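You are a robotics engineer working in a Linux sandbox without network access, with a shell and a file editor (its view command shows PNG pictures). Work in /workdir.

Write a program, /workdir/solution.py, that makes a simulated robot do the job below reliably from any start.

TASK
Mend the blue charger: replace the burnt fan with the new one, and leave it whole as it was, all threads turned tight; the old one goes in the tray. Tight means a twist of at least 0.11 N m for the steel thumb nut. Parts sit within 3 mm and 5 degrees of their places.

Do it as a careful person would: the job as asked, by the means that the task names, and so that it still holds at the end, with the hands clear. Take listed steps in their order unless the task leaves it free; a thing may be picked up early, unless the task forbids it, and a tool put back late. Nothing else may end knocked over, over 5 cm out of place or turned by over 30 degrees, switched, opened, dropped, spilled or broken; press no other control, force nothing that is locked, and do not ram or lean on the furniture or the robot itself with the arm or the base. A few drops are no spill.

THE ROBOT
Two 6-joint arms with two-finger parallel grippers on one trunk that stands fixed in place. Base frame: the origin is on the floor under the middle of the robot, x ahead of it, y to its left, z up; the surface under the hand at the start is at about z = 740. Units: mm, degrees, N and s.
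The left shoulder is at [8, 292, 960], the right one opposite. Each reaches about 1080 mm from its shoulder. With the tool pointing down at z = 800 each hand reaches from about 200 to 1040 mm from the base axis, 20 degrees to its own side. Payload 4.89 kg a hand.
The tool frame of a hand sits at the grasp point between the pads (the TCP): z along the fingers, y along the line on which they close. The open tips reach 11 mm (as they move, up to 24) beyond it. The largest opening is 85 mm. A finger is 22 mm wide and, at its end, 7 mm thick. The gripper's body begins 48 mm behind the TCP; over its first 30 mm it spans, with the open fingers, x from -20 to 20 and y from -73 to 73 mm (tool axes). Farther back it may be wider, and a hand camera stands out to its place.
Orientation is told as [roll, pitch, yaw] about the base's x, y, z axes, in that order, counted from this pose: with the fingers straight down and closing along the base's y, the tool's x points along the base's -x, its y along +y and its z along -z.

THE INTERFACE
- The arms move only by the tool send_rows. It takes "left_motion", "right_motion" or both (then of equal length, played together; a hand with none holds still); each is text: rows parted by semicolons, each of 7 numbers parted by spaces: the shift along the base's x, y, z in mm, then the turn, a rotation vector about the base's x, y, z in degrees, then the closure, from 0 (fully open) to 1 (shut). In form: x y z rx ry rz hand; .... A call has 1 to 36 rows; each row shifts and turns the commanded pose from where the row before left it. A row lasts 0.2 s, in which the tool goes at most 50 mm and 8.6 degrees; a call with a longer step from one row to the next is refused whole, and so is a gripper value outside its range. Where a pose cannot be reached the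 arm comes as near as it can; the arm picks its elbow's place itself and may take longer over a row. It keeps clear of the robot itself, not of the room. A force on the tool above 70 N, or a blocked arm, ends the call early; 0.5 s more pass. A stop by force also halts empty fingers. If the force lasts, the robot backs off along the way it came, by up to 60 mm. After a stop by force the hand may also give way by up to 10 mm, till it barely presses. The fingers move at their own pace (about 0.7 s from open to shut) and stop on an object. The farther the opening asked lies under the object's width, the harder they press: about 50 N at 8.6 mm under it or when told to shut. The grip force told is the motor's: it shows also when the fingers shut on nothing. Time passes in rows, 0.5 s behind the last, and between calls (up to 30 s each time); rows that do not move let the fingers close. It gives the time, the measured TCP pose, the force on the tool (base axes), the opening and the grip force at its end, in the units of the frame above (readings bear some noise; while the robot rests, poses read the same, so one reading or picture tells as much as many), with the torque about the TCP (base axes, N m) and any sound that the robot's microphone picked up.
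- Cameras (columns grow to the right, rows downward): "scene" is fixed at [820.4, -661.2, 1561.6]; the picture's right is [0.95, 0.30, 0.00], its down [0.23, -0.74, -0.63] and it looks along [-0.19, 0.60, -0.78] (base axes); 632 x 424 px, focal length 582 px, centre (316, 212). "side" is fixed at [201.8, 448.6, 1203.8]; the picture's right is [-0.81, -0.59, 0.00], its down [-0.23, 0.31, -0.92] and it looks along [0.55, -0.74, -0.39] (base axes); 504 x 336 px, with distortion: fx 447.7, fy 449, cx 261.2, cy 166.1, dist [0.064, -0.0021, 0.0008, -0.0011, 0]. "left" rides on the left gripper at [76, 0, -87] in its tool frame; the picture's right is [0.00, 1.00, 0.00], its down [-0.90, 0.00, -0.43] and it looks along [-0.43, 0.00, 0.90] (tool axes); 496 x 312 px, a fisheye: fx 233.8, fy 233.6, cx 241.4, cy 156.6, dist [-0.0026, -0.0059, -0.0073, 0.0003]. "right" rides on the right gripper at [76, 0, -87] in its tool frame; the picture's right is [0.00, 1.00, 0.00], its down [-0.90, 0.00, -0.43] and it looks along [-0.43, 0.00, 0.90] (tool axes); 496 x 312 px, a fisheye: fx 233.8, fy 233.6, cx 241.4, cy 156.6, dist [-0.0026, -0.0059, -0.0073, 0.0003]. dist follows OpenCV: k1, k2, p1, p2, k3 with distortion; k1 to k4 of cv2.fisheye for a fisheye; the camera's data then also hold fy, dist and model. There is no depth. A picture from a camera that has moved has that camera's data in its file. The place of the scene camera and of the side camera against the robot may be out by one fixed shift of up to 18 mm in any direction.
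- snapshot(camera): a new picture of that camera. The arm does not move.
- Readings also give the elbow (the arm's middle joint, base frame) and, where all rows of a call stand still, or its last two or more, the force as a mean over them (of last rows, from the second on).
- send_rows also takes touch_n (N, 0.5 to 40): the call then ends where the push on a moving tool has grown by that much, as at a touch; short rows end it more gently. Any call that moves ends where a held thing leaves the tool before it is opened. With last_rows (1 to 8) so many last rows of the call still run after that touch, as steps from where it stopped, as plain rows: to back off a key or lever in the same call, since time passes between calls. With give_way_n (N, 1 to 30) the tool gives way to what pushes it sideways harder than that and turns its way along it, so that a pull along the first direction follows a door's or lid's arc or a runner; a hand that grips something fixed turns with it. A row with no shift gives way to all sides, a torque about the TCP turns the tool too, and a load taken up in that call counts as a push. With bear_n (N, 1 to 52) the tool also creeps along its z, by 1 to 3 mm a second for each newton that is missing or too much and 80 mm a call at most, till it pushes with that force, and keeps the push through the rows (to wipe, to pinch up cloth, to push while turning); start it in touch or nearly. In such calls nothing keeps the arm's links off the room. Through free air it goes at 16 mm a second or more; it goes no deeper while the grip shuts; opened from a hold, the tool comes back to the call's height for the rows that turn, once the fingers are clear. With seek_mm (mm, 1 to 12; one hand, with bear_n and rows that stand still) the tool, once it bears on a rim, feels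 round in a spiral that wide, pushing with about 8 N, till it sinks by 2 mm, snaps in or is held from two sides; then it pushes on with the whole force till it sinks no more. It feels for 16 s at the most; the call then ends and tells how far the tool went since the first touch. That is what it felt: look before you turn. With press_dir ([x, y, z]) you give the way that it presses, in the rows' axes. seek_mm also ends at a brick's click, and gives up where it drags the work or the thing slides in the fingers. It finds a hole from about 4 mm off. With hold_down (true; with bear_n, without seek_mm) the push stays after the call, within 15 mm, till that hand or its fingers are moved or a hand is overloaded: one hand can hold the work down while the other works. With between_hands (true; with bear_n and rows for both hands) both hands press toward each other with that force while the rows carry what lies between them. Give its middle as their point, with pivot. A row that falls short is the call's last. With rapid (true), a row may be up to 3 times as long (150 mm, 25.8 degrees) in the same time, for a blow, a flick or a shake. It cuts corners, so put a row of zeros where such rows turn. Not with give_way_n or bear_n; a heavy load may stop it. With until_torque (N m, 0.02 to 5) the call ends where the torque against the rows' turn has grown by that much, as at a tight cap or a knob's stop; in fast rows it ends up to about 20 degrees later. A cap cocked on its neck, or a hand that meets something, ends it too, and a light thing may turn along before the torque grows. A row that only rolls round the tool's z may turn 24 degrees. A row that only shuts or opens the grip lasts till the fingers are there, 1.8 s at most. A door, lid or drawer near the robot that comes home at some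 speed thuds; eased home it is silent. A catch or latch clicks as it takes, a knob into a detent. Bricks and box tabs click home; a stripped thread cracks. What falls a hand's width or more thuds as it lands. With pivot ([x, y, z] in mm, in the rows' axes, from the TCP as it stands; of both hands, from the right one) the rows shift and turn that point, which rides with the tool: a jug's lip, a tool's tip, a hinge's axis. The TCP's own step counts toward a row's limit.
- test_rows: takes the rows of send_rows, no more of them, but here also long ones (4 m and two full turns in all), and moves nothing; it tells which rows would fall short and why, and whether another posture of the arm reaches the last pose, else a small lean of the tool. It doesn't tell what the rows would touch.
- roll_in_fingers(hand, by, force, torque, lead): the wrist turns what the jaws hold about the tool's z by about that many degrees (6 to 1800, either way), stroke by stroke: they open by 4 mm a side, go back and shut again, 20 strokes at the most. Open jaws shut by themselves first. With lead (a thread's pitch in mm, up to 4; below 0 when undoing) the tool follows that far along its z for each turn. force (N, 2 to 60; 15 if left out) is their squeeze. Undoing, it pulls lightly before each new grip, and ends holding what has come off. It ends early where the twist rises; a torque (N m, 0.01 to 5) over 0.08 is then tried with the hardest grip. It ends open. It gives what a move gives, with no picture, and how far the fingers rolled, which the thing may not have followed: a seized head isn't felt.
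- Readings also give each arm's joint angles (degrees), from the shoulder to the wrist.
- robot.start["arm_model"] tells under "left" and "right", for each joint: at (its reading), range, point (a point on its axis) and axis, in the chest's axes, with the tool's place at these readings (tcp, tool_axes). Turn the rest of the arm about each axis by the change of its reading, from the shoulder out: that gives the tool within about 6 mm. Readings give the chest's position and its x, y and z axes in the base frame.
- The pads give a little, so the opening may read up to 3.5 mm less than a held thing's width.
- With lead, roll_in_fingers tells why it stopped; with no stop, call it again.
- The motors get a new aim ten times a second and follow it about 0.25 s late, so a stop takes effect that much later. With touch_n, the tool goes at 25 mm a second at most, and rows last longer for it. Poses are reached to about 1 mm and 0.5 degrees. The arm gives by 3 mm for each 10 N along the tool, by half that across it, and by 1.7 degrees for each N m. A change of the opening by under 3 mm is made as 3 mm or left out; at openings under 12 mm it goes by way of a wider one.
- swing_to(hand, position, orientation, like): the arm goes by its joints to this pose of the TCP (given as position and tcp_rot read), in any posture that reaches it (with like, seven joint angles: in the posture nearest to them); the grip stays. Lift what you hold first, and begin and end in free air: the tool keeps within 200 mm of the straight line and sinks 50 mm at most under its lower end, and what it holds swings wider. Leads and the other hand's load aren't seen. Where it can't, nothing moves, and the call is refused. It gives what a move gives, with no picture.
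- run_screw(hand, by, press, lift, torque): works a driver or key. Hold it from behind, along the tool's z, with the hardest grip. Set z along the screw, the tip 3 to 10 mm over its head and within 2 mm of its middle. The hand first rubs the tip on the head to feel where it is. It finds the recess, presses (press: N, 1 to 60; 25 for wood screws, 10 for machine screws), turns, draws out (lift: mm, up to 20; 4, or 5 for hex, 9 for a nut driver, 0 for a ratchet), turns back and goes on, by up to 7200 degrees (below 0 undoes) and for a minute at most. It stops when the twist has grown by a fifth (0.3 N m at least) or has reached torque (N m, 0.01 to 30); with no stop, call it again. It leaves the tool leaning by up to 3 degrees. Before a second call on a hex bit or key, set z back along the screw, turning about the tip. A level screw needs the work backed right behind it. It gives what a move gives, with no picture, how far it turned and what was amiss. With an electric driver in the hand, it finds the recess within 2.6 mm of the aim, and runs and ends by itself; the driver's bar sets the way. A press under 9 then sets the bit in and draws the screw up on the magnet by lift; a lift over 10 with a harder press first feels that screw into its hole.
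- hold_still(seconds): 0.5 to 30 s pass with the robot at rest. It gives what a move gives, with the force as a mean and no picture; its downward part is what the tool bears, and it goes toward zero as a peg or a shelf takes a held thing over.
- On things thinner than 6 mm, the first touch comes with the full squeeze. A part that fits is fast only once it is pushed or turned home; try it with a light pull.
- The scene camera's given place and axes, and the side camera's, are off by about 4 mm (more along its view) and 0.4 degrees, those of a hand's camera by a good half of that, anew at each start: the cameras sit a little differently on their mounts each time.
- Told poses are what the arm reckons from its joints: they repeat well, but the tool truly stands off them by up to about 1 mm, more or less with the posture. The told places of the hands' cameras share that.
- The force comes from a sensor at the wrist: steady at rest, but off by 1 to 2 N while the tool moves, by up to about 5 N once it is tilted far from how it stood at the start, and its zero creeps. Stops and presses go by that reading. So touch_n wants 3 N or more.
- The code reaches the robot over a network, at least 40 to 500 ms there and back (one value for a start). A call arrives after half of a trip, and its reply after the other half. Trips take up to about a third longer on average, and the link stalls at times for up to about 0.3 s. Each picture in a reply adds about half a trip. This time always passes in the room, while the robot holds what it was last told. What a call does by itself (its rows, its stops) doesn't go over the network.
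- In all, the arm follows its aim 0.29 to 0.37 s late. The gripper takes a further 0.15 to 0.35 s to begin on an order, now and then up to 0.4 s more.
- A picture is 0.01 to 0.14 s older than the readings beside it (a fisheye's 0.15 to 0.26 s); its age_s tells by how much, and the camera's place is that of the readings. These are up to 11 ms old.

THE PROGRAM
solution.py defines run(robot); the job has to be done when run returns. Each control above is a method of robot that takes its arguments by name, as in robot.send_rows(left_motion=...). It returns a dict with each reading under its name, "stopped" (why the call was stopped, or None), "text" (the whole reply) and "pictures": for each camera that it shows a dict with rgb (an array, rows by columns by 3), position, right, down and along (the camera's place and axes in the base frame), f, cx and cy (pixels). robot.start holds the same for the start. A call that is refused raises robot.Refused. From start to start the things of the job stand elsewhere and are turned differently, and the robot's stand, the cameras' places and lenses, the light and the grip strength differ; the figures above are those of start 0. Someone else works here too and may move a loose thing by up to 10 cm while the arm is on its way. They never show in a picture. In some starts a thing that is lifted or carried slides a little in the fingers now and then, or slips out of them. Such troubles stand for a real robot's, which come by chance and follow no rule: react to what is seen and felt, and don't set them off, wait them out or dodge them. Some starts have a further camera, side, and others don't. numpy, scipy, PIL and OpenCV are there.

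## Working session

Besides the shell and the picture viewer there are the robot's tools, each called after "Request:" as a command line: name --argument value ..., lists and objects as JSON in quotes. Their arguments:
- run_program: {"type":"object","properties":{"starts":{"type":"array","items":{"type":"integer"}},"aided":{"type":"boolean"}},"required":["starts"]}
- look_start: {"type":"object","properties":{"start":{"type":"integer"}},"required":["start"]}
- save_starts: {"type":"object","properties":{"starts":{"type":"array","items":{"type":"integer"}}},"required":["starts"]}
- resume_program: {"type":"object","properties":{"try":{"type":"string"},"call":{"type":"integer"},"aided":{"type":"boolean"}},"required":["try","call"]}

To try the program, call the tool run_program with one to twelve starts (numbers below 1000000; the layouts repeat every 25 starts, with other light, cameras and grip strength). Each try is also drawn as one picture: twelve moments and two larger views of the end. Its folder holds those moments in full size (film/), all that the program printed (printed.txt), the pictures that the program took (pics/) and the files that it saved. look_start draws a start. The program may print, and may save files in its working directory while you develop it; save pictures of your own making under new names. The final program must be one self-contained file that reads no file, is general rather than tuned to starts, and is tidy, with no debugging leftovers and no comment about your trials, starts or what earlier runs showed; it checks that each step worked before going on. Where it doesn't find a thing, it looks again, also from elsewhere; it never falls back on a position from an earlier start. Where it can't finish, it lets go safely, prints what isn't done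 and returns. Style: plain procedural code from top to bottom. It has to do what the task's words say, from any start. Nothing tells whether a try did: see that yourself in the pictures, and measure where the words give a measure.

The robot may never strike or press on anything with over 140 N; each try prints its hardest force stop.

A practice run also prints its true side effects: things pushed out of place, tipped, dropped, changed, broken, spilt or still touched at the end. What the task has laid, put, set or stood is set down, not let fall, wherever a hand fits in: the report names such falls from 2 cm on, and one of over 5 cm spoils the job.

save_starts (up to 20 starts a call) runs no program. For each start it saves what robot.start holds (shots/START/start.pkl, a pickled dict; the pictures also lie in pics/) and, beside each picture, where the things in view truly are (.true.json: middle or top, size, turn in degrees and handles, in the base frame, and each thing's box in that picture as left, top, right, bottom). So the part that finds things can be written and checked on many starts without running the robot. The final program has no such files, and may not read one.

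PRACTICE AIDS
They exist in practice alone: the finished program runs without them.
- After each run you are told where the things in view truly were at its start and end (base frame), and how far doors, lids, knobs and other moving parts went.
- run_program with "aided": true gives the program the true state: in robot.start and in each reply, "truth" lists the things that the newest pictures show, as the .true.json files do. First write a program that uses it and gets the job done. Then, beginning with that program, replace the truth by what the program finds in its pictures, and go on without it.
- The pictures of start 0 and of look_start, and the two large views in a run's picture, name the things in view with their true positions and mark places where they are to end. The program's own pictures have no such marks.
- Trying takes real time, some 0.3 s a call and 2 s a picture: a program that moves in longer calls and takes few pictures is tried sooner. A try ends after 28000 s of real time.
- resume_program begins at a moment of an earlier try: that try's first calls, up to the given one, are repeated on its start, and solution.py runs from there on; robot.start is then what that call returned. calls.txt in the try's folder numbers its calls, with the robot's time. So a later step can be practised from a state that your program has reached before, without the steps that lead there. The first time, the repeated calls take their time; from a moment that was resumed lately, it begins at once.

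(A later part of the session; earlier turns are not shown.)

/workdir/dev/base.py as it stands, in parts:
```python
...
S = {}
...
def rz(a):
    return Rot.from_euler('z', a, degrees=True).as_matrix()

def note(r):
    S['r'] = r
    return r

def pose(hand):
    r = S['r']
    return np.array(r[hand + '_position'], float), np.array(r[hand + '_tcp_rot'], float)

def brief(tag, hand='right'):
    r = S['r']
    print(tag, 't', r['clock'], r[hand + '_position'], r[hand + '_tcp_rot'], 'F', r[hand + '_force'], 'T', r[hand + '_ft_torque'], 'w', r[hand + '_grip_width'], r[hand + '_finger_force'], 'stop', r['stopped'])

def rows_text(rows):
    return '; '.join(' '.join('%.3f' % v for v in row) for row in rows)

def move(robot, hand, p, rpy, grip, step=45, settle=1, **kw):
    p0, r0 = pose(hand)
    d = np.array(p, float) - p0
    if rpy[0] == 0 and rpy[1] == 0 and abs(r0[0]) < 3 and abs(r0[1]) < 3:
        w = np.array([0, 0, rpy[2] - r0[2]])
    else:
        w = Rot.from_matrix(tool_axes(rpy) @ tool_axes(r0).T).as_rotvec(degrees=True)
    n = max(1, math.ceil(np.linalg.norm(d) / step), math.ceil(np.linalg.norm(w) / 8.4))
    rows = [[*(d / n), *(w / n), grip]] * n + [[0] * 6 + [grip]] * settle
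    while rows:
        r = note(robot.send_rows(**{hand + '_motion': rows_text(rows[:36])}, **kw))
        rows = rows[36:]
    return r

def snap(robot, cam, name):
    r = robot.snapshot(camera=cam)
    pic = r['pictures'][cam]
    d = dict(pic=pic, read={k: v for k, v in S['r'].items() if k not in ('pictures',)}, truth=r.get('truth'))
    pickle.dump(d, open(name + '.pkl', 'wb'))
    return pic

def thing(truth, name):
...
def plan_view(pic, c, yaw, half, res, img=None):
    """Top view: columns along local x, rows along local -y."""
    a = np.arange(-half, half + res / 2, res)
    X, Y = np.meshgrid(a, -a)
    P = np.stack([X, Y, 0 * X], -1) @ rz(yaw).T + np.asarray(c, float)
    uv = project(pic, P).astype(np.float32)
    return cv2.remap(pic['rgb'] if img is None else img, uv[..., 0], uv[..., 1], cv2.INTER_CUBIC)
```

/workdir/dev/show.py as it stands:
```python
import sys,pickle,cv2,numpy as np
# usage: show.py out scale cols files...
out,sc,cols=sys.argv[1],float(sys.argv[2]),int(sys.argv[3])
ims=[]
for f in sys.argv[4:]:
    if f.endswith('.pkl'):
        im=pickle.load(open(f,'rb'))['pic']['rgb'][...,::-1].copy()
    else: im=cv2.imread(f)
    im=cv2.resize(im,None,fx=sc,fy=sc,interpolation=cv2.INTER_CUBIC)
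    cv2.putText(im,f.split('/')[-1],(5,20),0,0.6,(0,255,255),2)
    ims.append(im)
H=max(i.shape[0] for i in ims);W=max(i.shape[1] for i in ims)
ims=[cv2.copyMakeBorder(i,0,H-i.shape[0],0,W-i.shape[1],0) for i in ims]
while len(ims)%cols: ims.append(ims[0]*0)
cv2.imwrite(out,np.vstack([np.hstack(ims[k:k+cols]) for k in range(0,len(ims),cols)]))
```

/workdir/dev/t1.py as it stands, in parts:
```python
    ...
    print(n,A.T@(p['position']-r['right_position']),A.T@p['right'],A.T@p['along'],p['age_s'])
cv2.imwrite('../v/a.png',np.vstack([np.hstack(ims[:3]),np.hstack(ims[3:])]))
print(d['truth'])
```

Request:
run_program --starts '[0]' --aided true

```text
start 0: the program ran to its end; ended at 203 s after 14 calls; force stops 0; side effects: fr nut0 is still touched; picture: runs/004_start0/film.png
truly, at the start (base frame, mm): blue charger middle [622.0, -146.0, 795.0], turned -86.0 degrees; new fan middle [823.0, -61.0, 754.0], turned -100.0 degrees; white dust filter middle [622.0, -146.0, 828.0], turned -86.0 degrees; grey finger guard middle [622.0, -146.0, 837.0], turned -86.0 degrees; steel thumb nut middle [595.0, -122.0, 848.0], turned -86.0 degrees; steel thumb nut middle [648.0, -169.0, 848.0], turned -86.0 degrees; burnt fan middle [622.0, -150.0, 810.0], turned -86.0 degrees; tray top [709.0, 40.0, 746.0], turned -90.0 degrees; silver finned converter middle [694.0, 161.0, 752.0], turned 3.0 degrees; tray middle [709.0, 40.0, 754.0], turned -90.0 degrees; brown return box right front ear middle [607.0, 250.0, 741.0], turned to -0.0 degrees (shut 90.0, open 0.0); brown return box right side middle [676.0, 250.0, 741.0], turned to 0.0 degrees (shut 90.0, open 0.0); brown return box right back ear middle [743.0, 250.0, 741.0], turned to 0.0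 degrees (shut 90.0, open 0.0); brown return box inner wall middle [563.0, 350.0, 741.0], turned to 0.0 degrees (shut 90.0, open 0.0); brown return box wall top middle [585.0, 350.0, 741.0], turned to -0.0 degrees (shut 90.0, open 0.0); brown return box front wall middle [607.0, 350.0, 741.0], turned to -0.0 degrees (shut 90.0, open 0.0)
truly, at the end (base frame, mm): blue charger middle [621.0, -146.0, 795.0], turned -86.0 degrees; new fan middle [823.0, -61.0, 754.0], turned -100.0 degrees; white dust filter middle [621.0, -146.0, 828.0], turned -86.0 degrees; grey finger guard middle [621.0, -146.0, 837.0], turned -86.0 degrees; steel thumb nut middle [594.0, -123.0, 858.0], turned -76.0 degrees; steel thumb nut middle [648.0, -169.0, 848.0], turned -86.0 degrees; burnt fan middle [622.0, -150.0, 810.0], turned -86.0 degrees; tray top [709.0, 40.0, 746.0], turned -90.0 degrees; tray middle [709.0, 40.0, 754.0], turned -90.0 degrees; silver finned converter middle [694.0, 161.0, 752.0], turned 3.0 degrees; brown return box right front ear middle [607.0, 250.0, 741.0], turned to -0.0 degrees (shut 90.0, open 0.0); brown return box right side middle [676.0, 250.0, 741.0], turned to 0.0 degrees (shut 90.0, open 0.0); brown return box right back ear middle [743.0, 250.0, 741.0], turned to 0.0 degrees (shut 90.0, open 0.0); brown return box inner wall middle [563.0, 350.0, 741.0], turned to 0.0 degrees (shut 90.0, open 0.0); brown return box wall top middle [585.0, 350.0, 741.0], turned to -0.0 degrees (shut 90.0, open 0.0); brown return box front wall middle [607.0, 350.0, 741.0], turned to -0.0 degrees (shut 90.0, open 0.0)
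truly, parts that move: brown return box right front ear turns from 90 (shut) to 0 (open) degrees: -0 at the start, -0 to -0 on the way, -0 at the end; brown return box right side turns from 90 (shut) to 0 (open) degrees: 0 at the start, 0 to 0 on the way, 0 at the end; brown return box right back ear turns from 90 (shut) to 0 (open) degrees: 0 at the start, 0 to 0 on the way, 0 at the end; brown return box inner wall turns from 90 (shut) to 0 (open) degrees: 0 at the start, 0 to 0 on the way, 0 at the end; brown return box wall top turns from 90 (shut) to 0 (open) degrees: -0 at the start, -0 to -0 on the way, -0 at the end; brown return box front wall turns from 90 (shut) to 0 (open) degrees: -0 at the start, -0 to -0 on the way, -0 at the end
over t 4.1 [595.2, -122.8, 889.5] [0.0, 0.1, 0.0] F [-0.1, -0.5, 0.1] T [0.09, 0.0, 0.01] w 34.6 0.0 stop None
at t 5.6 [595.3, -122.8, 868.4] [0.0, 0.0, 0.0] F [-0.4, 0.0, 0.0] T [0.0, -0.03, 0.01] w 34.6 0.1 stop None
clock: 71.2 | right_position: [593.7, -122.5, 870.1] | right_tcp_rot: [0.3, -0.1, -0.4] | right_force: [-0.1, -0.1, -0.9] | right_mean force: [-0.02, -0.04, -0.8] | right_ft_torque: [0.02, 0.0, -0.01] | right_grip_width: 24.7 | right_finger_force: 0.0 | right_joint angles: [16.4, 25.1, 0.0, 101.4, 126.7, 89.7, 16.8] | fingers rolled: -720.0 | strokes: 6
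     blue charger [621.0, -146.0, 795.0] -86.0 0 [742.0, 849.0]
     steel thumb nut [595.0, -123.0, 850.0] -85.0 0 [843.0, 857.0]
     steel thumb nut [648.0, -169.0, 848.0] -86.0 0 [841.0, 855.0]
clock: 138.4 | right_position: [593.4, -122.6, 872.6] | right_tcp_rot: [0.3, -0.7, -0.5] | right_force: [0.2, 0.3, -0.9] | right_mean force: [0.31, 0.26, -0.54] | right_ft_torque: [-0.03, 0.03, -0.02] | right_grip_width: 24.3 | right_finger_force: 0.1 | right_joint angles: [16.4, 24.6, 0.0, 101.8, 127.3, 89.9, 16.9] | fingers rolled: -720.0 | strokes: 6
     blue charger [621.0, -146.0, 795.0] -86.0 0 [742.0, 849.0]
     steel thumb nut [594.0, -123.0, 851.0] -79.0 0 [844.0, 858.0]
     steel thumb nut [648.0, -169.0, 848.0] -86.0 0 [841.0, 855.0]
clock: 202.6 | right_position: [592.9, -122.6, 878.9] | right_tcp_rot: [0.3, -1.7, -0.9] | right_force: [-0.1, 0.0, -1.0] | right_ft_torque: [0.0, -0.01, -0.01] | right_grip_width: 15.6 | right_finger_force: 49.7 | right_joint angles: [16.6, 23.8, 0.0, 102.2, 127.7, 90.2, 17.4] | fingers rolled: -720.0 | strokes: 6 | stopped: it has come off its thread and is still held
     blue charger [621.0, -146.0, 795.0] -86.0 0 [742.0, 849.0]
     steel thumb nut [594.0, -123.0, 858.0] -76.0 0 [851.0, 865.0]
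     steel thumb nut [648.0, -169.0, 848.0] -86.0 0 [841.0, 855.0]
```

```bash
cd /workdir; R=runs/004_start0; ls -la --time-style=full-iso $R | head -20; python3 dev/show.py v/a.png 1.6 2 $R/n0.pkl $R/n1.pkl $R/n2_1.pkl $R/n2_2.pkl
```

```text
total 3564
drwxr-xr-x 4 agent agent    4096 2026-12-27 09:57:12.969915138 +0000 .
drwxr-xr-x 4 agent agent    4096 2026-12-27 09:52:16.969928431 +0000 ..
-rw-r--r-- 1 agent agent     282 1970-01-01 00:00:00.000000000 +0000 calls.txt
drwxr-xr-x 2 agent agent    4096 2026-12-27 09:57:12.965915138 +0000 film
-rw-r--r-- 1 agent agent 1240860 1970-01-01 00:00:00.000000000 +0000 film.png
-rw-r--r-- 1 agent agent  471756 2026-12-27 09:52:21.765471418 +0000 n0.pkl
-rw-r--r-- 1 agent agent  471767 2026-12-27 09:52:23.233693585 +0000 n1.pkl
-rw-r--r-- 1 agent agent  471874 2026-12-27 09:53:46.322799403 +0000 n2_0.pkl
-rw-r--r-- 1 agent agent  471874 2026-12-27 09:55:27.528397995 +0000 n2_1.pkl
-rw-r--r-- 1 agent agent  471800 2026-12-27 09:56:51.685916094 +0000 n2_2.pkl
drwxr-xr-x 2 agent agent    4096 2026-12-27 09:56:53.250962939 +0000 pics
-rw-r--r-- 1 agent agent    1899 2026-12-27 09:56:53.253916024 +0000 printed.txt
-rw-r--r-- 1 agent agent    4287 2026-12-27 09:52:16.977504065 +0000 solution.py
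```

View /workdir/v/a.png

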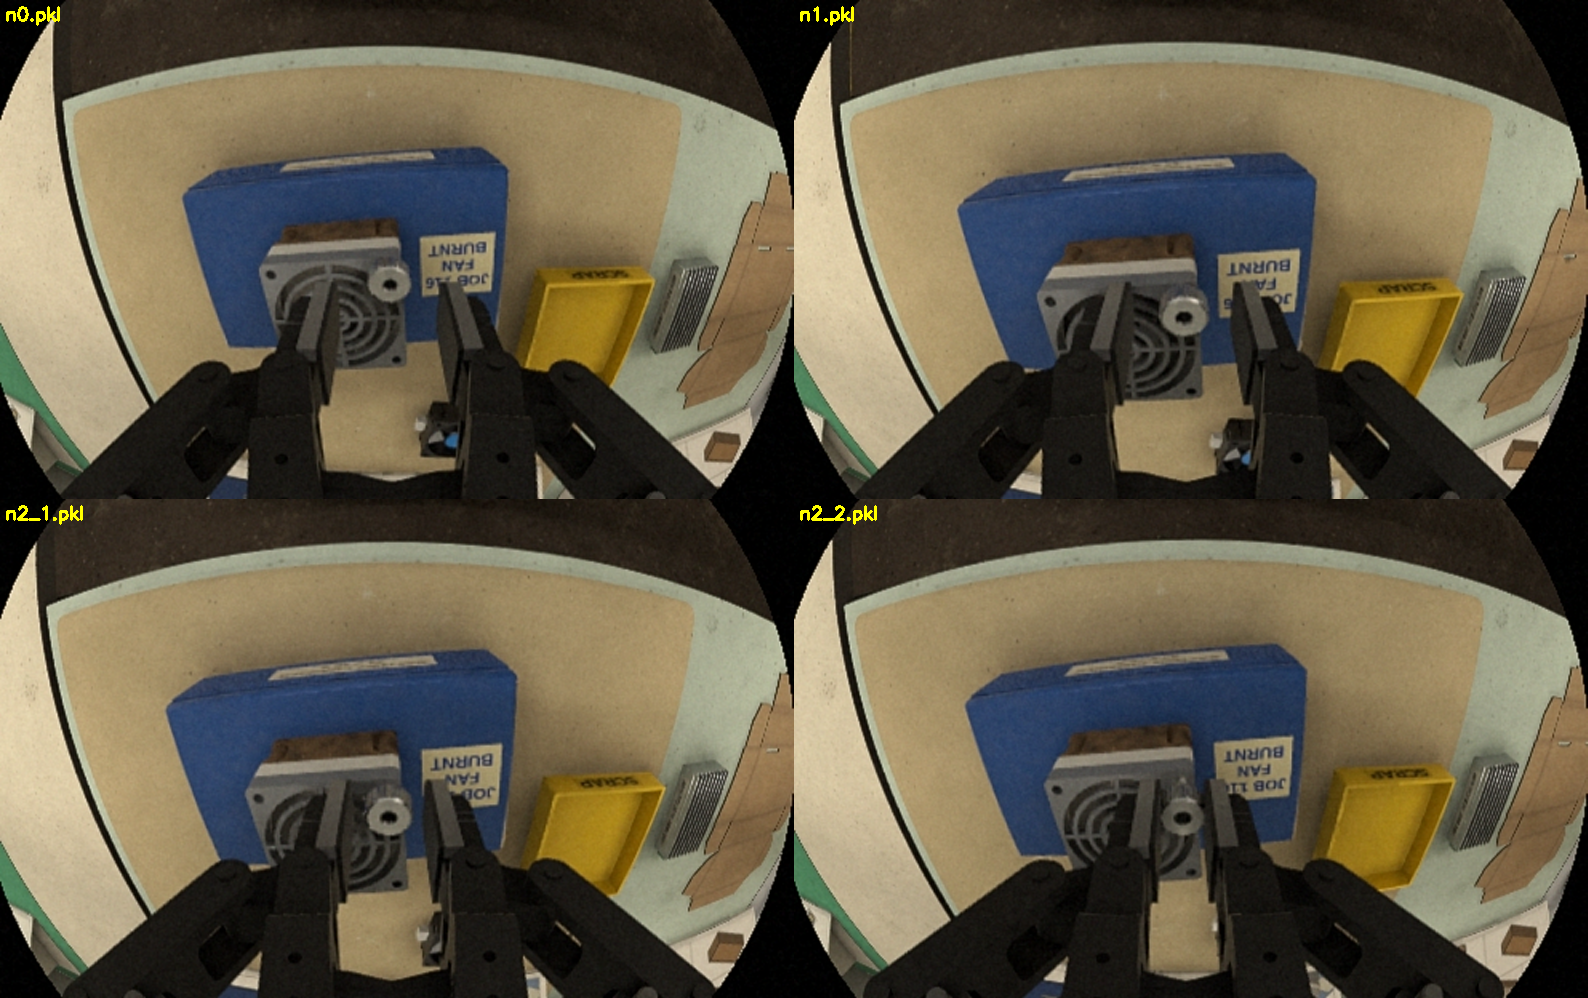

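```bash
cd /workdir; python3 -c "
import json,glob,numpy as np
names=set()
for i in range(25):
    T={}
    for f in glob.glob(f'shots/{i}/pics/*.true.json'):
        for x in json.load(open(f))['things']:
            if 'centre' in x: T[x['name']]=x; names.add(x['name'])
    l=T.get('fan leaflet'); g=lambda n:(T[n]['centre'][:2],T[n]['yaw']) if n in T else None
    print(i,l and (l['centre'],l['size'],l['yaw'],l['tilt'],l['foot_top_z']),'ch',g('blue charger'),'nf',g('new fan'),'tr',g('tray'),'cv',g('silver finned converter'), T['blue charger']['size'],T['blue charger']['foot_top_z'],T['tray']['size'])
"
```

```text
0 None ch ([622.0, -146.0], -86.0) nf ([823.0, -61.0], -100.0) tr ([709.0, 40.0], -90.0) cv ([694.0, 161.0], 3.0) [176.0, 108.0, 108.0] [742.0, 849.0] [104.0, 120.0, 24.0]
1 None ch ([657.0, -105.0], -97.0) nf ([596.0, -269.0], 53.0) tr ([660.0, 90.0], -90.0) cv ([644.0, 210.0], 3.0) [176.0, 108.0, 108.0] [742.0, 849.0] [104.0, 120.0, 24.0]
2 None ch ([630.0, -51.0], -77.0) nf ([794.0, -9.0], 57.0) tr ([709.0, 190.0], -90.0) cv ([694.0, 311.0], 3.0) [176.0, 108.0, 108.0] [742.0, 849.0] [104.0, 120.0, 24.0]
3 None ch ([738.0, -36.0], -63.0) nf ([802.0, -218.0], -68.0) tr ([810.0, 140.0], -90.0) cv ([794.0, 260.0], 3.0) [176.0, 108.0, 108.0] [742.0, 849.0] [104.0, 120.0, 24.0]Traceback (most recent call last):
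  File "<string>", line 10, in <module>
    print(i,l and (l['centre'],l['size'],l['yaw'],l['tilt'],l['foot_top_z']),'ch',g('blue charger'),'nf',g('new fan'),'tr',g('tray'),'cv',g('silver finned converter'), T['blue charger']['size'],T['blue charger']['foot_top_z'],T['tray']['size'])
                                                                                                                                                                                                                                  ~^^^^^^^^
KeyError: 'tray'
```

```bash
cd /workdir; python3 -c "
import json,glob,numpy as np
names=set()
for i in range(25):
    T={}
    for f in glob.glob(f'shots/{i}/pics/*.true.json'):
        for x in json.load(open(f))['things']:
            if 'centre' in x: T[x['name']]=x; names.add(x['name'])
    l=T.get('fan leaflet'); g=lambda n:(T[n]['centre'][:2],T[n]['yaw']) if n in T else None
    print(i,l and (l['centre'],l['size'],l['yaw'],l['tilt'],l['foot_top_z']),'ch',g('blue charger'),'nf',g('new fan'),'tr',g('tray'),'cv',g('silver finned converter'), T['blue charger']['size'][0],T['blue charger']['foot_top_z'])
print(names)
"; grep -o '"name": "[^"]*"' shots/4/pics/000_scene.true.json | head -20
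```

```text
0 None ch ([622.0, -146.0], -86.0) nf ([823.0, -61.0], -100.0) tr ([709.0, 40.0], -90.0) cv ([694.0, 161.0], 3.0) 176.0 [742.0, 849.0]
1 None ch ([657.0, -105.0], -97.0) nf ([596.0, -269.0], 53.0) tr ([660.0, 90.0], -90.0) cv ([644.0, 210.0], 3.0) 176.0 [742.0, 849.0]
2 None ch ([630.0, -51.0], -77.0) nf ([794.0, -9.0], 57.0) tr ([709.0, 190.0], -90.0) cv ([694.0, 311.0], 3.0) 176.0 [742.0, 849.0]
3 None ch ([738.0, -36.0], -63.0) nf ([802.0, -218.0], -68.0) tr ([810.0, 140.0], -90.0) cv ([794.0, 260.0], 3.0) 176.0 [742.0, 849.0]
4 None ch ([852.0, -175.0], -28.0) nf ([738.0, -353.0], 158.0) tr None cv ([744.0, 111.0], 3.0) 176.0 [742.0, 849.0]
5 None ch ([847.0, -6.0], -78.0) nf ([684.0, 21.0], -132.0) tr ([810.0, 190.0], -90.0) cv ([794.0, 310.0], 3.0) 176.0 [742.0, 849.0]
6 None ch ([723.0, -79.0], -124.0) nf ([900.0, -73.0], 110.0) tr ([810.0, 90.0], -90.0) cv ([794.0, 210.0], 3.0) 176.0 [742.0, 849.0]
7 None ch ([592.0, -107.0], -97.0) nf ([741.0, -91.0], 103.0) tr ([659.0, 90.0], -90.0) cv ([644.0, 211.0], 3.0) 176.0 [742.0, 849.0]
8 None ch ([814.0, -48.0], -103.0) nf ([637.0, 1.0], -144.0) tr ([710.0, 140.0], -90.0) cv ([694.0, 260.0], 3.0) 176.0 [742.0, 849.0]
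9 None ch ([824.0, -26.0], -48.0) nf ([582.0, -191.0], 3.0) tr ([619.0, 41.0], -10.0) cv ([694.0, 311.0], 3.0) 176.0 [742.0, 849.0]
10 None ch ([781.0, -80.0], -137.0) nf ([594.0, -83.0], -164.0) tr ([710.0, 140.0], -90.0) cv ([694.0, 260.0], 3.0) 176.0 [742.0, 849.0]
11 None ch ([849.0, -61.0], -118.0) nf ([909.0, -224.0], 82.0) tr None cv None 176.0 [742.0, 849.0]
12 None ch ([823.0, -130.0], -93.0) nf ([636.0, 13.0], 82.0) tr ([760.0, 140.0], -90.0) cv ([744.0, 260.0], 3.0) 176.0 [742.0, 849.0]
13 None ch ([681.0, -78.0], -119.0) nf ([771.0, -275.0], -112.0) tr ([710.0, 90.0], -90.0) cv ([694.0, 210.0], 3.0) 176.0 [742.0, 849.0]
14 None ch ([680.0, -178.0], -108.0) nf ([664.0, -338.0], -68.0) tr ([710.0, 40.0], -90.0) cv ([694.0, 160.0], 3.0) 176.0 [742.0, 849.0]
15 None ch ([883.0, -63.0], -123.0) nf ([728.0, -75.0], -150.0) tr None cv None 176.0 [742.0, 849.0]
16 None ch ([625.0, -71.0], -89.0) nf ([868.0, -68.0], -153.0) tr ([709.0, 140.0], -90.0) cv ([694.0, 261.0], 3.0) 176.0 [742.0, 849.0]
17 None ch ([878.0, -198.0], -76.0) nf ([612.0, -269.0], -110.0) tr ([691.0, -123.0], 29.0) cv ([744.0, 161.0], 3.0) 176.0 [742.0, 849.0]
18 None ch ([779.0, -194.0], -62.0) nf ([834.0, -376.0], -148.0) tr ([810.0, -10.0], -90.0) cv ([794.0, 110.0], 3.0) 176.0 [742.0, 849.0]
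19 None ch ([639.0, -22.0], -95.0) nf ([762.0, -203.0], 7.0) tr ([710.0, 140.0], -90.0) cv ([694.0, 260.0], 3.0) 176.0 [742.0, 849.0]
20 None ch ([835.0, -43.0], -92.0) nf ([621.0, -45.0], -52.0) tr ([710.0, 140.0], -90.0) cv ([694.0, 260.0], 3.0) 176.0 [742.0, 849.0]
21 None ch ([743.0, -95.0], -134.0) nf ([735.0, -262.0], 131.0) tr ([709.0, 90.0], -90.0) cv ([694.0, 211.0], 3.0) 176.0 [742.0, 849.0]
22 None ch ([644.0, -126.0], -94.0) nf ([774.0, -151.0], 99.0) tr ([630.0, 99.0], -101.0) cv ([694.0, 311.0], 3.0) 176.0 [742.0, 849.0]
23 None ch ([668.0, -177.0], -77.0) nf ([795.0, -284.0], -6.0) tr ([709.0, 40.0], -90.0) cv ([694.0, 161.0], 3.0) 176.0 [742.0, 849.0]
24 None ch ([713.0, -154.0], -104.0) nf ([618.0, -315.0], 159.0) tr None cv ([744.0, 161.0], 3.0) 176.0 [742.0, 849.0]
{'brown return box', 'brown return box inner wall', 'brown return box right side', 'silver finned converter', 'new fan', 'brown return box wall top', 'brown return box front wall', 'three-legged ferrite core', 'steel thumb nut', 'white dust filter', 'grey finger guard', 'blue charger', 'tray', 'brown return box right front ear', 'brown return box right back ear', 'yellow primary coil', 'burnt fan', 'brown return box right lid wing'}
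"name": "blue charger"
"name": "new fan"
"name": "white dust filter"
"name": "grey finger guard"
"name": "steel thumb nut"
"name": "steel thumb nut"
"name": "burnt fan"
"name": "tray"
"name": "brown return box right front ear"
"name": "silver finned converter"
"name": "brown return box right side"
"name": "brown return box inner wall"
"name": "brown return box wall top"
"name": "brown return box front wall"
"name": "brown return box"
"name": "brown return box right back ear"
```

```bash
cd /workdir/dev; cat > t2.py <<'EOF'
from base import *
ims=[]
for i,cam in [(0,'scene'),(16,'scene'),(17,'scene'),(4,'scene')]:
    P=pickle.load(open(f'../shots/{i}/start.pkl','rb'))['pictures']
    im=plan_view(P[cam],[800,-100,742],0,350,1.0)[...,::-1].copy()
    for v in range(0,701,100):
        cv2.line(im,(v+50,0),(v+50,700),(0,255,0),1); cv2.putText(im,str(500+v),(v+52,15),0,0.5,(0,0,255),1)
        cv2.line(im,(0,v+50),(700,v+50),(0,255,0),1); cv2.putText(im,str(200-v),(2,v+48),0,0.5,(0,0,255),1)
    ims.append(im)
cv2.imwrite('../v/a.png',np.vstack([np.hstack(ims[:2]),np.hstack(ims[2:])]))
EOF
python3 t2.py
```

```text
(no output)
```

View /workdir/v/a.png

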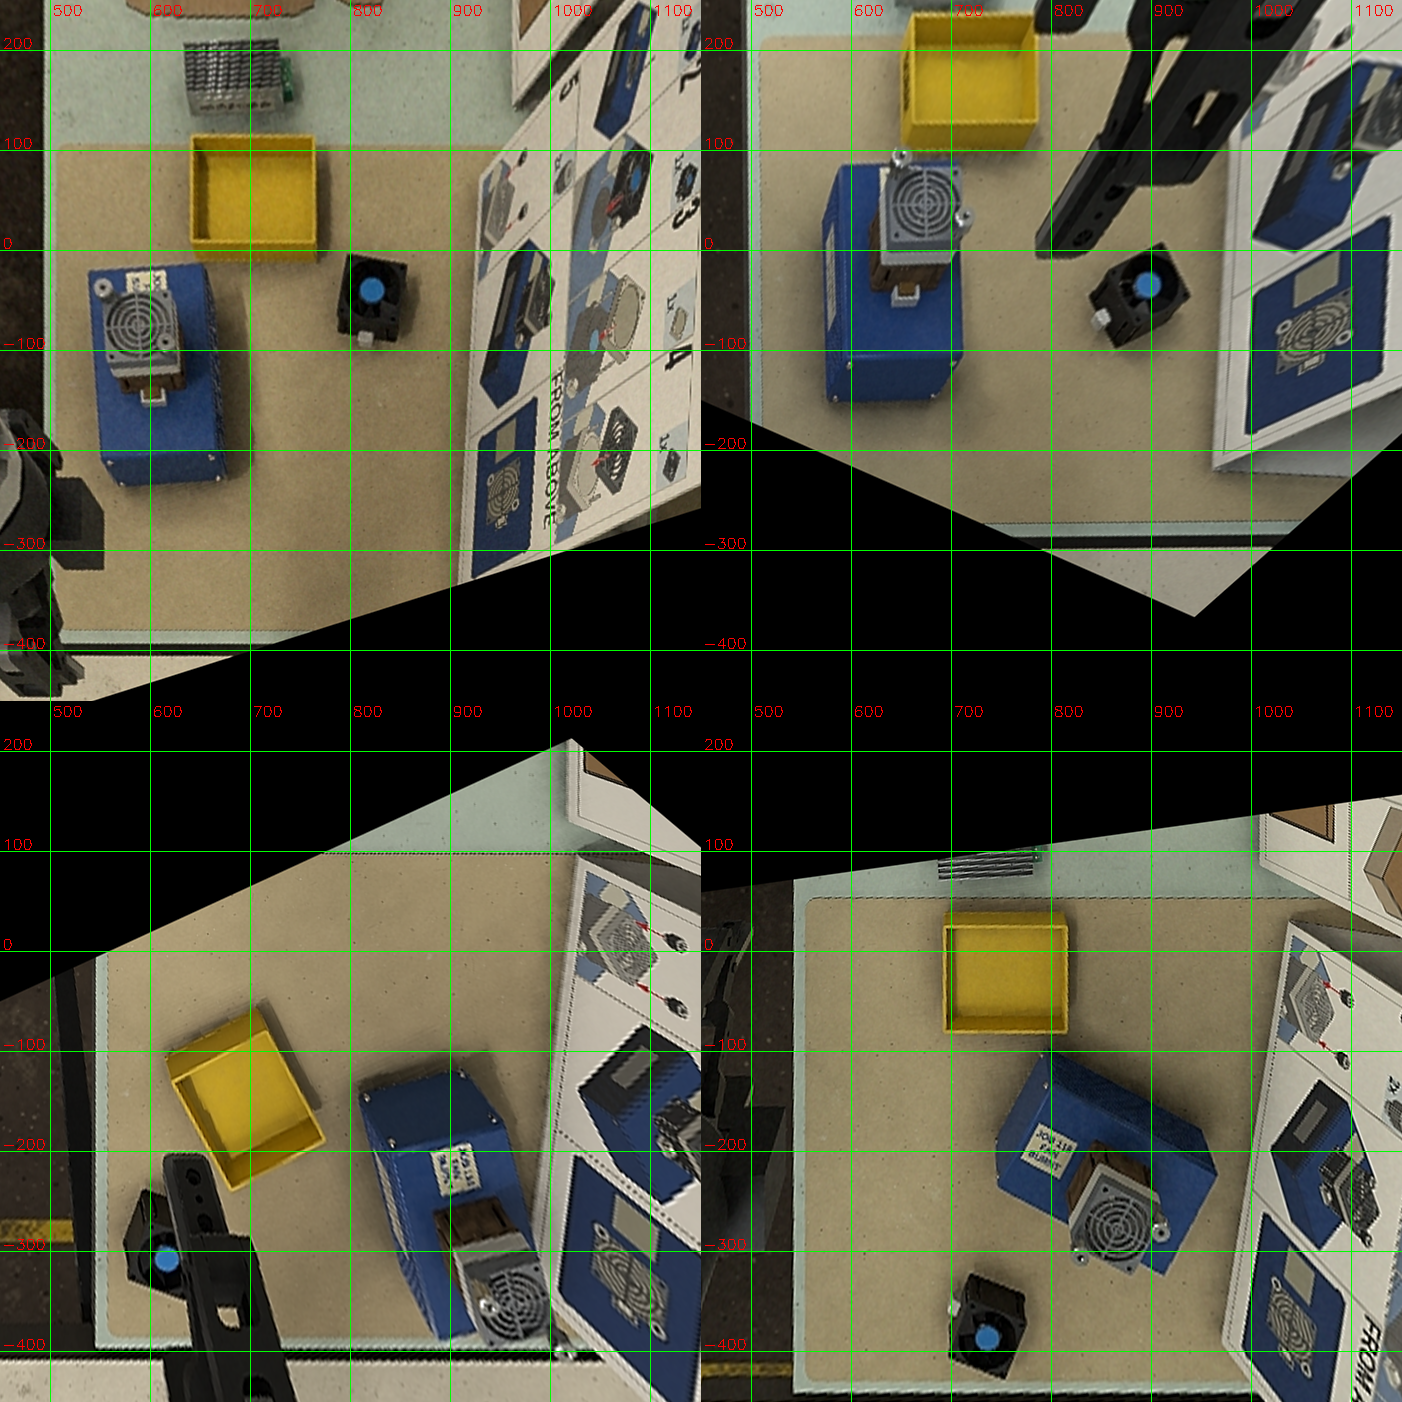

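```bash
cd /workdir; cat > dev/e3.py <<'EOF'

def short(r):
    return ' | '.join(l for l in r['text'].split('\n') if not l.startswith(('left', 'chest', 'right_elbow')))

def tr(robot, names, cam='right'):
    r = robot.snapshot(camera=cam)
    for t in r['truth']:
        if t['name'] in names and 'centre' in t:
            print('    ', t['name'], t['centre'], t['yaw'], t['tilt'], t['foot_top_z'])

def send(robot, rows, **kw):
    return note(robot.send_rows(right_motion=rows_text(rows), **kw))

def run(robot):
    note(robot.start)
    p, r = pose('right')
    move(robot, 'right', p + [0, 0, 30], [0, 0, 0], 1); brief('up')
    move(robot, 'right', [600, -320, 900], [0, 0, 0], 1); brief('over')
    move(robot, 'right', [600, -320, 775], [0, 0, 0], 1); brief('low')
    r = move(robot, 'right', [600, -320, 760], [0, 0, 0], 1, step=1, touch_n=4); brief('touch')
    send(robot, [[0] * 6 + [0.6]]); brief('open')
    move(robot, 'right', [600, -320, 800], [0, 0, 0], 0.6); brief('up')
    snap(robot, 'right', 'nut_mat0')
    tr(robot, ['steel thumb nut'])
    move(robot, 'right', [600, -320, 900], [0, 0, 0], 0.6)
    # how does the commanded pose carry over
    for k in range(3):
        send(robot, [[0.3, 0, 0, 0, 0, 0, 0.6]]); brief('small')
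    for k in range(3):
        send(robot, [[0, 0, 0, 0, 0, 0, 0.6]]); brief('zero')
    n = np.array([647.9, -169.2])
    move(robot, 'right', [n[0], n[1], 890], [0, 0, -150], 0.7); brief('over')
    move(robot, 'right', [n[0], n[1], 867], [0, 0, -150], 0.7); brief('at')
    snap(robot, 'right', 'm0')
    for k in range(9):
        send(robot, [[0] * 6 + [1]]); brief('shut')
        r = send(robot, [[0, 0, 0.045, 0, 0, 23, 1]] * 13); brief('turn')
        if k == 0:
            snap(robot, 'right', 'm1')
        r = send(robot, [[0, 0, 1.2, 0, 0, 0, 1], [0] * 6 + [1], [0] * 6 + [1]]); brief('pull'); print(r.get('right_mean force'))
        tr(robot, ['steel thumb nut', 'blue charger'])
        if k >= 4 and r['right_force'][2] > -1.5:
            break
        r = send(robot, [[0, 0, -1.2, 0, 0, 0, 1], [0] * 6 + [0.7]]); brief('open')
        r = send(robot, [[0, 0, 0, 0, 0, -23, 0.7]] * 13); brief('back')
EOF
cat dev/base.py dev/e3.py > solution.py; cat runs/004_start0/calls.txt | tail -4
```

```text
11 138.9 s snapshot
12 202.6 s roll_in_fingers
13 202.8 s snapshot
14 203.0 s snapshot
```

Request:
resume_program --try "004_start0" --call 12 --aided true

```text
start 0: the program ran to its end; ended at 279 s after 47 calls; force stops 0; side effects: fr nut1 is still touched; picture: runs/005_start0/film.png
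truly, at the start (base frame, mm): blue charger middle [622.0, -146.0, 795.0], turned -86.0 degrees; new fan middle [823.0, -61.0, 754.0], turned -100.0 degrees; white dust filter middle [622.0, -146.0, 828.0], turned -86.0 degrees; grey finger guard middle [622.0, -146.0, 837.0], turned -86.0 degrees; steel thumb nut middle [595.0, -122.0, 848.0], turned -86.0 degrees; steel thumb nut middle [648.0, -169.0, 848.0], turned -86.0 degrees; burnt fan middle [622.0, -150.0, 810.0], turned -86.0 degrees; tray top [709.0, 40.0, 746.0], turned -90.0 degrees; silver finned converter middle [694.0, 161.0, 752.0], turned 3.0 degrees; tray middle [709.0, 40.0, 754.0], turned -90.0 degrees; brown return box right front ear middle [607.0, 250.0, 741.0], turned to -0.0 degrees (shut 90.0, open 0.0); brown return box right side middle [676.0, 250.0, 741.0], turned to 0.0 degrees (shut 90.0, open 0.0); brown return box right back ear middle [743.0, 250.0, 741.0], turned to 0.0 degrees (shut 90.0, open 0.0); brown return box inner wall middle [563.0, 350.0, 741.0], turned to 0.0 degrees (shut 90.0, open 0.0); brown return box wall top middle [585.0, 350.0, 741.0], turned to -0.0 degrees (shut 90.0, open 0.0); brown return box front wall middle [607.0, 350.0, 741.0], turned to -0.0 degrees (shut 90.0, open 0.0)
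truly, at the end (base frame, mm): blue charger middle [621.0, -146.0, 795.0], turned -86.0 degrees; new fan middle [823.0, -61.0, 754.0], turned -100.0 degrees; white dust filter middle [621.0, -146.0, 828.0], turned -86.0 degrees; grey finger guard middle [621.0, -146.0, 837.0], turned -86.0 degrees; steel thumb nut middle [602.0, -320.0, 749.0], turned -76.0 degrees; steel thumb nut middle [648.0, -169.0, 851.0], turned -28.0 degrees; burnt fan middle [622.0, -150.0, 810.0], turned -86.0 degrees; tray top [709.0, 40.0, 746.0], turned -90.0 degrees; tray middle [709.0, 40.0, 754.0], turned -90.0 degrees; silver finned converter middle [694.0, 161.0, 752.0], turned 3.0 degrees; brown return box right front ear middle [607.0, 250.0, 741.0], turned to -0.0 degrees (shut 90.0, open 0.0); brown return box right side middle [676.0, 250.0, 741.0], turned to 0.0 degrees (shut 90.0, open 0.0); fan leaflet middle [1015.0, -146.0, 874.0], turned -93.0 degrees; brown return box right back ear middle [743.0, 250.0, 741.0], turned to 0.0 degrees (shut 90.0, open 0.0); brown return box inner wall middle [563.0, 350.0, 741.0], turned to 0.0 degrees (shut 90.0, open 0.0); brown return box wall top middle [585.0, 350.0, 741.0], turned to -0.0 degrees (shut 90.0, open 0.0)
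truly, parts that move: brown return box right front ear turns from 90 (shut) to 0 (open) degrees: -0 at the start, -0 to -0 on the way, -0 at the end; brown return box right side turns from 90 (shut) to 0 (open) degrees: 0 at the start, 0 to 0 on the way, 0 at the end; brown return box right back ear turns from 90 (shut) to 0 (open) degrees: 0 at the start, 0 to 0 on the way, 0 at the end; brown return box inner wall turns from 90 (shut) to 0 (open) degrees: 0 at the start, 0 to 0 on the way, 0 at the end; brown return box wall top turns from 90 (shut) to 0 (open) degrees: -0 at the start, -0 to -0 on the way, -0 at the end; brown return box front wall turns from 90 (shut) to 0 (open) degrees: -0 at the start, -0 to -0 on the way, -0 at the end
steel thumb nut [648.0, -169.0, 850.0] 153.0 0 [843.0, 857.0]
open t 246.0 [648.0, -169.1, 867.3] [0.4, -1.7, 148.9] F [-0.4, 0.2, -0.8] T [-0.03, -0.04, -0.02] w 25.1 0.0 stop None
back t 249.4 [647.9, -168.7, 867.3] [0.2, -1.7, -150.5] F [-0.3, -0.2, -0.5] T [0.03, -0.04, 0.0] w 25.1 0.1 stop None
shut t 250.8 [647.5, -168.5, 867.3] [0.1, -1.7, -150.4] F [-1.1, 1.6, -0.8] T [0.05, -0.03, -0.01] w 16.0 50.3 stop None
turn t 254.1 [647.6, -168.4, 867.8] [0.4, -1.7, 148.8] F [-1.4, 3.2, 2.6] T [-0.02, 0.02, -0.03] w 16.0 49.7 stop None
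pull t 255.5 [647.6, -168.5, 867.8] [0.4, -1.7, 148.9] F [-0.4, 4.0, 0.1] T [-0.05, 0.03, -0.02] w 16.0 49.7 stop None
[-0.33, 3.79, 0.01]
     blue charger [621.0, -146.0, 795.0] -86.0 0 [742.0, 849.0]
     steel thumb nut [602.0, -320.0, 749.0] -76.0 0 [742.0, 756.0]
     steel thumb nut [648.0, -169.0, 850.0] 93.0 0 [843.0, 857.0]
open t 257.3 [647.8, -169.7, 867.0] [0.4, -1.7, 148.9] F [-0.1, -0.2, -0.5] T [0.01, -0.02, 0.0] w 25.1 0.0 stop None
back t 260.7 [647.9, -168.8, 866.8] [0.2, -1.8, -150.5] F [0.1, 0.2, -0.8] T [-0.02, 0.0, -0.01] w 25.1 0.0 stop None
shut t 262.3 [647.6, -168.3, 867.0] [0.1, -1.8, -150.4] F [-1.0, 2.5, -0.5] T [0.0, 0.05, -0.01] w 16.0 50.3 stop None
turn t 265.7 [647.7, -168.9, 867.3] [0.3, -1.6, 148.8] F [-1.2, 2.5, 0.1] T [0.04, -0.05, -0.04] w 16.0 50.0 stop None
pull t 267.0 [647.7, -168.9, 867.3] [0.4, -1.7, 148.9] F [-0.6, 2.8, -2.1] T [0.02, -0.09, -0.04] w 16.0 49.9 stop None
[-0.5, 3.24, -2.12]
     blue charger [621.0, -146.0, 795.0] -86.0 0 [742.0, 849.0]
     steel thumb nut [602.0, -320.0, 749.0] -76.0 0 [742.0, 756.0]
     steel thumb nut [648.0, -169.0, 851.0] 33.0 0 [844.0, 858.0]
open t 268.9 [647.8, -169.4, 867.3] [0.4, -1.7, 148.9] F [0.1, -0.1, -0.5] T [0.03, 0.03, -0.02] w 25.1 0.0 stop None
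back t 272.2 [648.1, -169.4, 867.4] [0.2, -1.8, -150.6] F [0.2, 0.4, -1.4] T [-0.05, 0.04, -0.01] w 25.1 0.2 stop None
shut t 273.8 [647.4, -168.9, 867.1] [0.1, -1.7, -150.0] F [-1.0, 2.8, -0.4] T [-0.02, 0.06, 0.0] w 16.0 50.3 stop None
turn t 277.2 [647.5, -168.8, 867.7] [0.3, -1.8, 149.2] F [-1.1, 3.3, 1.9] T [0.01, 0.02, -0.03] w 16.0 49.9 stop None
pull t 278.6 [647.5, -168.8, 867.7] [0.3, -1.9, 149.2] F [-0.2, 3.6, -0.6] T [0.03, 0.01, -0.03] w 16.0 49.8 stop None
[-0.18, 3.42, -0.51]
     blue charger [621.0, -146.0, 795.0] -86.0 0 [742.0, 849.0]
     steel thumb nut [602.0, -320.0, 749.0] -76.0 0 [742.0, 756.0]
     steel thumb nut [648.0, -169.0, 851.0] -28.0 0 [844.0, 858.0]
```

```bash
cd /workdir; head -34 runs/005_start0/printed.txt
```

```text
up t 203.8 [593.3, -122.3, 909.0] [0.3, -1.6, 0.1] F [-0.2, 0.5, -0.6] T [-0.06, -0.03, -0.01] w 15.6 49.4 stop None
over t 205.8 [599.2, -320.6, 899.9] [0.3, -1.6, 0.1] F [-0.1, 0.3, -0.5] T [-0.05, 0.03, -0.01] w 15.6 49.6 stop None
low t 207.3 [600.4, -318.9, 775.2] [0.3, -1.7, 0.2] F [-0.2, -0.3, -0.6] T [0.04, -0.02, 0.0] w 15.6 49.6 stop None
touch t 209.7 [600.6, -320.1, 770.0] [0.3, -1.6, 0.1] F [0.0, 0.0, 0.3] T [0.03, 0.01, 0.0] w 15.6 49.6 stop stopped in row 9 (right hand): the force on the tool changed by as much as was asked; the commanded pose now lies on the row's line, as far along as the tool got
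open t 211.1 [600.6, -320.1, 770.0] [0.3, -1.6, -0.4] F [-0.2, -0.2, -0.3] T [0.03, -0.03, -0.01] w 34.6 0.1 stop None
up t 212.3 [599.8, -320.1, 800.1] [0.3, -1.6, 0.1] F [-0.2, -0.2, -0.8] T [0.04, -0.03, -0.01] w 34.6 0.0 stop None
     steel thumb nut [602.0, -320.0, 749.0] -76.0 0 [742.0, 756.0]
     steel thumb nut [648.0, -169.0, 848.0] -86.0 0 [841.0, 855.0]
small t 215.4 [599.8, -320.0, 899.6] [0.3, -1.6, 0.1] F [0.4, -0.3, -0.5] T [0.05, 0.06, -0.01] w 34.6 0.0 stop None
small t 216.3 [600.9, -319.5, 899.6] [0.3, -1.6, 0.1] F [0.1, -0.1, -0.7] T [0.02, 0.0, -0.02] w 34.6 0.1 stop None
small t 217.3 [600.9, -319.6, 899.6] [0.3, -1.6, 0.1] F [0.1, 0.1, -0.8] T [-0.02, 0.0, -0.02] w 34.6 0.1 stop None
zero t 218.3 [600.9, -319.6, 899.6] [0.3, -1.6, 0.1] F [-0.1, 0.1, -0.6] T [-0.02, -0.03, -0.02] w 34.6 0.0 stop None
zero t 219.3 [600.9, -319.6, 899.6] [0.3, -1.6, 0.1] F [-0.1, -0.2, -0.5] T [0.01, -0.03, -0.02] w 34.6 0.2 stop None
zero t 220.2 [600.9, -319.6, 899.6] [0.3, -1.6, 0.1] F [0.1, -0.3, -0.7] T [0.04, 0.02, -0.01] w 34.6 0.1 stop None
over t 224.8 [647.8, -168.7, 890.7] [0.3, -1.9, -149.7] F [-0.2, -0.8, -0.3] T [0.11, -0.04, 0.02] w 25.5 0.0 stop None
at t 226.0 [647.7, -168.6, 867.2] [0.3, -1.9, -150.2] F [0.3, 0.1, -0.4] T [-0.02, 0.06, 0.0] w 25.5 0.0 stop None
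shut t 227.8 [647.7, -168.2, 867.3] [0.2, -1.9, -150.2] F [-0.6, 3.2, -0.9] T [0.01, 0.06, -0.01] w 16.0 50.0 stop None
turn t 231.2 [647.7, -168.5, 867.7] [0.2, -1.9, 149.1] F [-1.5, 3.5, -0.3] T [0.08, -0.12, -0.02] w 16.0 49.9 stop None
pull t 232.8 [647.7, -168.5, 867.7] [0.2, -2.0, 149.2] F [-0.6, 3.6, -1.3] T [0.12, -0.06, -0.01] w 16.0 49.9 stop None
[-0.08, 3.87, -2.04]
     blue charger [621.0, -146.0, 795.0] -86.0 0 [742.0, 849.0]
     steel thumb nut [602.0, -320.0, 749.0] -76.0 0 [742.0, 756.0]
     steel thumb nut [648.0, -169.0, 849.0] -146.0 0 [842.0, 856.0]
open t 234.5 [647.7, -168.9, 867.4] [0.6, -1.7, 148.7] F [0.1, -0.3, -0.6] T [0.05, 0.02, -0.02] w 25.1 0.0 stop None
back t 237.8 [648.0, -169.5, 867.2] [0.3, -1.7, -150.5] F [0.0, -0.1, -0.7] T [0.01, 0.01, -0.03] w 25.1 0.0 stop None
shut t 239.4 [647.8, -168.4, 867.4] [0.2, -1.7, -150.3] F [-1.1, 2.6, -0.5] T [0.08, 0.08, -0.02] w 16.0 49.5 stop None
turn t 242.8 [647.8, -168.6, 867.9] [0.2, -1.8, 148.7] F [-1.9, 2.3, 2.3] T [0.0, 0.02, -0.03] w 16.0 49.9 stop None
pull t 244.2 [647.9, -168.6, 867.9] [0.2, -1.9, 149.1] F [-0.7, 4.0, -0.5] T [-0.01, 0.03, -0.02] w 16.0 50.5 stop None
[-0.61, 3.5, -0.56]
     blue charger [621.0, -146.0, 795.0] -86.0 0 [742.0, 849.0]
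     steel thumb nut [602.0, -320.0, 749.0] -76.0 0 [742.0, 756.0]
     steel thumb nut [648.0, -169.0, 850.0] 153.0 0 [843.0, 857.0]
open t 246.0 [648.0, -169.1, 867.3] [0.4, -1.7, 148.9] F [-0.4, 0.2, -0.8] T [-0.03, -0.04, -0.02] w 25.1 0.0 stop None
back t 249.4 [647.9, -168.7, 867.3] [0.2, -1.7, -150.5] F [-0.3, -0.2, -0.5] T [0.03, -0.04, 0.0] w 25.1 0.1 stop None
```

```bash
cd /workdir; python3 - <<'EOF'
s=open('dev/base.py').read()
a=s.index('def move('); b=s.index('def snap(')
s=s[:a]+'''def send(robot, rows, **kw):
    return note(robot.send_rows(right_motion=rows_text(rows), **kw))

def move(robot, p, yaw, grip, step=45, settle=1, **kw):
    p0, r0 = pose('right')
    d = np.array(p, float) - p0
    tilt = np.array([-r0[0], -r0[1], 0.0])
    rows = []
    if np.abs(tilt).max() > 0.35:
        rows.append([0, 0, 0, *(rz(r0[2]) @ tilt), grip])
    w = yaw - r0[2]
    n = max(1, math.ceil(np.linalg.norm(d) / step), math.ceil(abs(w) / 8.4))
    rows += [[*(d / n), 0, 0, w / n, grip]] * n + [[0] * 6 + [grip]] * settle
    while rows:
        r = send(robot, rows[:36], **kw)
        rows = rows[36:]
        if r['stopped']:
            break
    return r

def short(r):
    return ' | '.join(l for l in r['text'].split('\\n') if not l.startswith(('left', 'chest', 'right_elbow')))

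def tr(truth, names):
    for t in truth:
        if t['name'] in names and 'centre' in t:
            print('    ', t['name'], t['centre'], t['yaw'], t['tilt'], t['foot_top_z'])

'''+s[b:]
s=s.replace("    return pic\n","    S['truth'] = r.get('truth')\n    return pic\n",1)
s=s.replace("'stop', r['stopped'])","'stop', (r['stopped'] or '')[:60], r.get('sound', ''))")
open('dev/base.py','w').write(s)
EOF
cat > dev/e4.py <<'EOF'

ALL = ['steel thumb nut', 'blue charger', 'grey finger guard', 'white dust filter', 'burnt fan', 'new fan']

def g(w):
    return 1 - w / 85.0

def run(robot):
    note(robot.start)
    for k in range(3):
        send(robot, [[0] * 6 + [0.7]])
        send(robot, [[0, 0, 0.04, 0, 0, -23, 0.7]] * 13)
        send(robot, [[0] * 6 + [1]])
        send(robot, [[0, 0, 0.045, 0, 0, 23, 1]] * 13); brief('turn')
        p, a = pose('right')
        r = send(robot, [[0, 0, 2, 0, 0, 0, 1]] * 6, touch_n=3); brief('pull')
        tr(r['truth'], ['steel thumb nut'])
        if not r['stopped']:
            break
        move(robot, p, a[2], 1)
    p, a = pose('right')
    move(robot, p + [0, 0, 20], a[2], 1)
    move(robot, [650, -320, 900], 90, 1); brief('over')
    snap(robot, 'right', 'nut_held')
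    move(robot, [650, -320, 775], 90, 1)
    move(robot, [650, -320, 760], 90, 1, step=1, touch_n=4); brief('touch')
    send(robot, [[0] * 6 + [0.6]])
    move(robot, [650, -320, 800], 90, 0.6)
    snap(robot, 'right', 'nut_mat1'); tr(S['truth'], ALL)
    move(robot, [750, -320, 800], 90, 0.6)
    for w in (18, 25, 60, 70):
        move(robot, [750, -320, 772], 90, g(w), settle=4)
        move(robot, [750, -320, 750], 90, g(w), step=1, touch_n=3); brief('tip %d' % w)
    move(robot, [750, -320, 900], 90, g(72))
    c = np.array([621.3, -145.9]); Y = 94
    move(robot, [*c, 880], Y, g(72)); snap(robot, 'right', 'guard_on0')
    places = {'guard': [750, -300], 'filter': [750, -200]}
    for name, z in (('guard', 834.5), ('filter', 824.5)):
        move(robot, [*c, z + 19.3], Y, g(72)); brief('at')
        snap(robot, 'right', name + '_at')
        send(robot, [[0] * 6 + [g(54)]]); brief('shut')
        snap(robot, 'right', name + '_shut')
        move(robot, [*c, 875], Y, g(54), step=3, touch_n=6); brief('lift')
        move(robot, [*c, 895], Y, g(54))
        snap(robot, 'right', name + '_held0'); tr(S['truth'], ALL)
        move(robot, [c[0] - 4, c[1] + 55, 885], Y, g(54))
        snap(robot, 'right', name + '_held1')
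        move(robot, [*places[name], 895], Y, g(54))
        snap(robot, 'right', name + '_held2')
        move(robot, [*places[name], 769], Y, g(54))
        move(robot, [*places[name], 755], Y, g(54), step=1, touch_n=4); brief('touch')
        send(robot, [[0] * 6 + [g(72)]])
        snap(robot, 'right', name + '_mat0')
        move(robot, [*places[name], 790], Y, g(72))
        snap(robot, 'right', name + '_mat1'); tr(S['truth'], ALL)
        move(robot, [*places[name], 890], Y, g(72))
        move(robot, [*c, 880], Y, g(72)); snap(robot, 'right', 'after_' + name)
    move(robot, [*c, 806 + 19.3], Y, g(72)); brief('at')
    snap(robot, 'right', 'old_at')
    send(robot, [[0] * 6 + [1]]); brief('shut')
    for k in range(6):
        r = send(robot, [[0, 0, 1, 0, 0, 0, 1]] * 2); brief('pull')
        tr(r['truth'], ['blue charger', 'burnt fan'])
    print(r['text'])
    snap(robot, 'right', 'old_pulled'); tr(S['truth'], ALL)
EOF
cat dev/base.py dev/e4.py > solution.py; tail -3 runs/005_start0/calls.txt
```

```text
57 277.2 s send_rows
58 278.6 s send_rows
59 278.8 s snapshot
```

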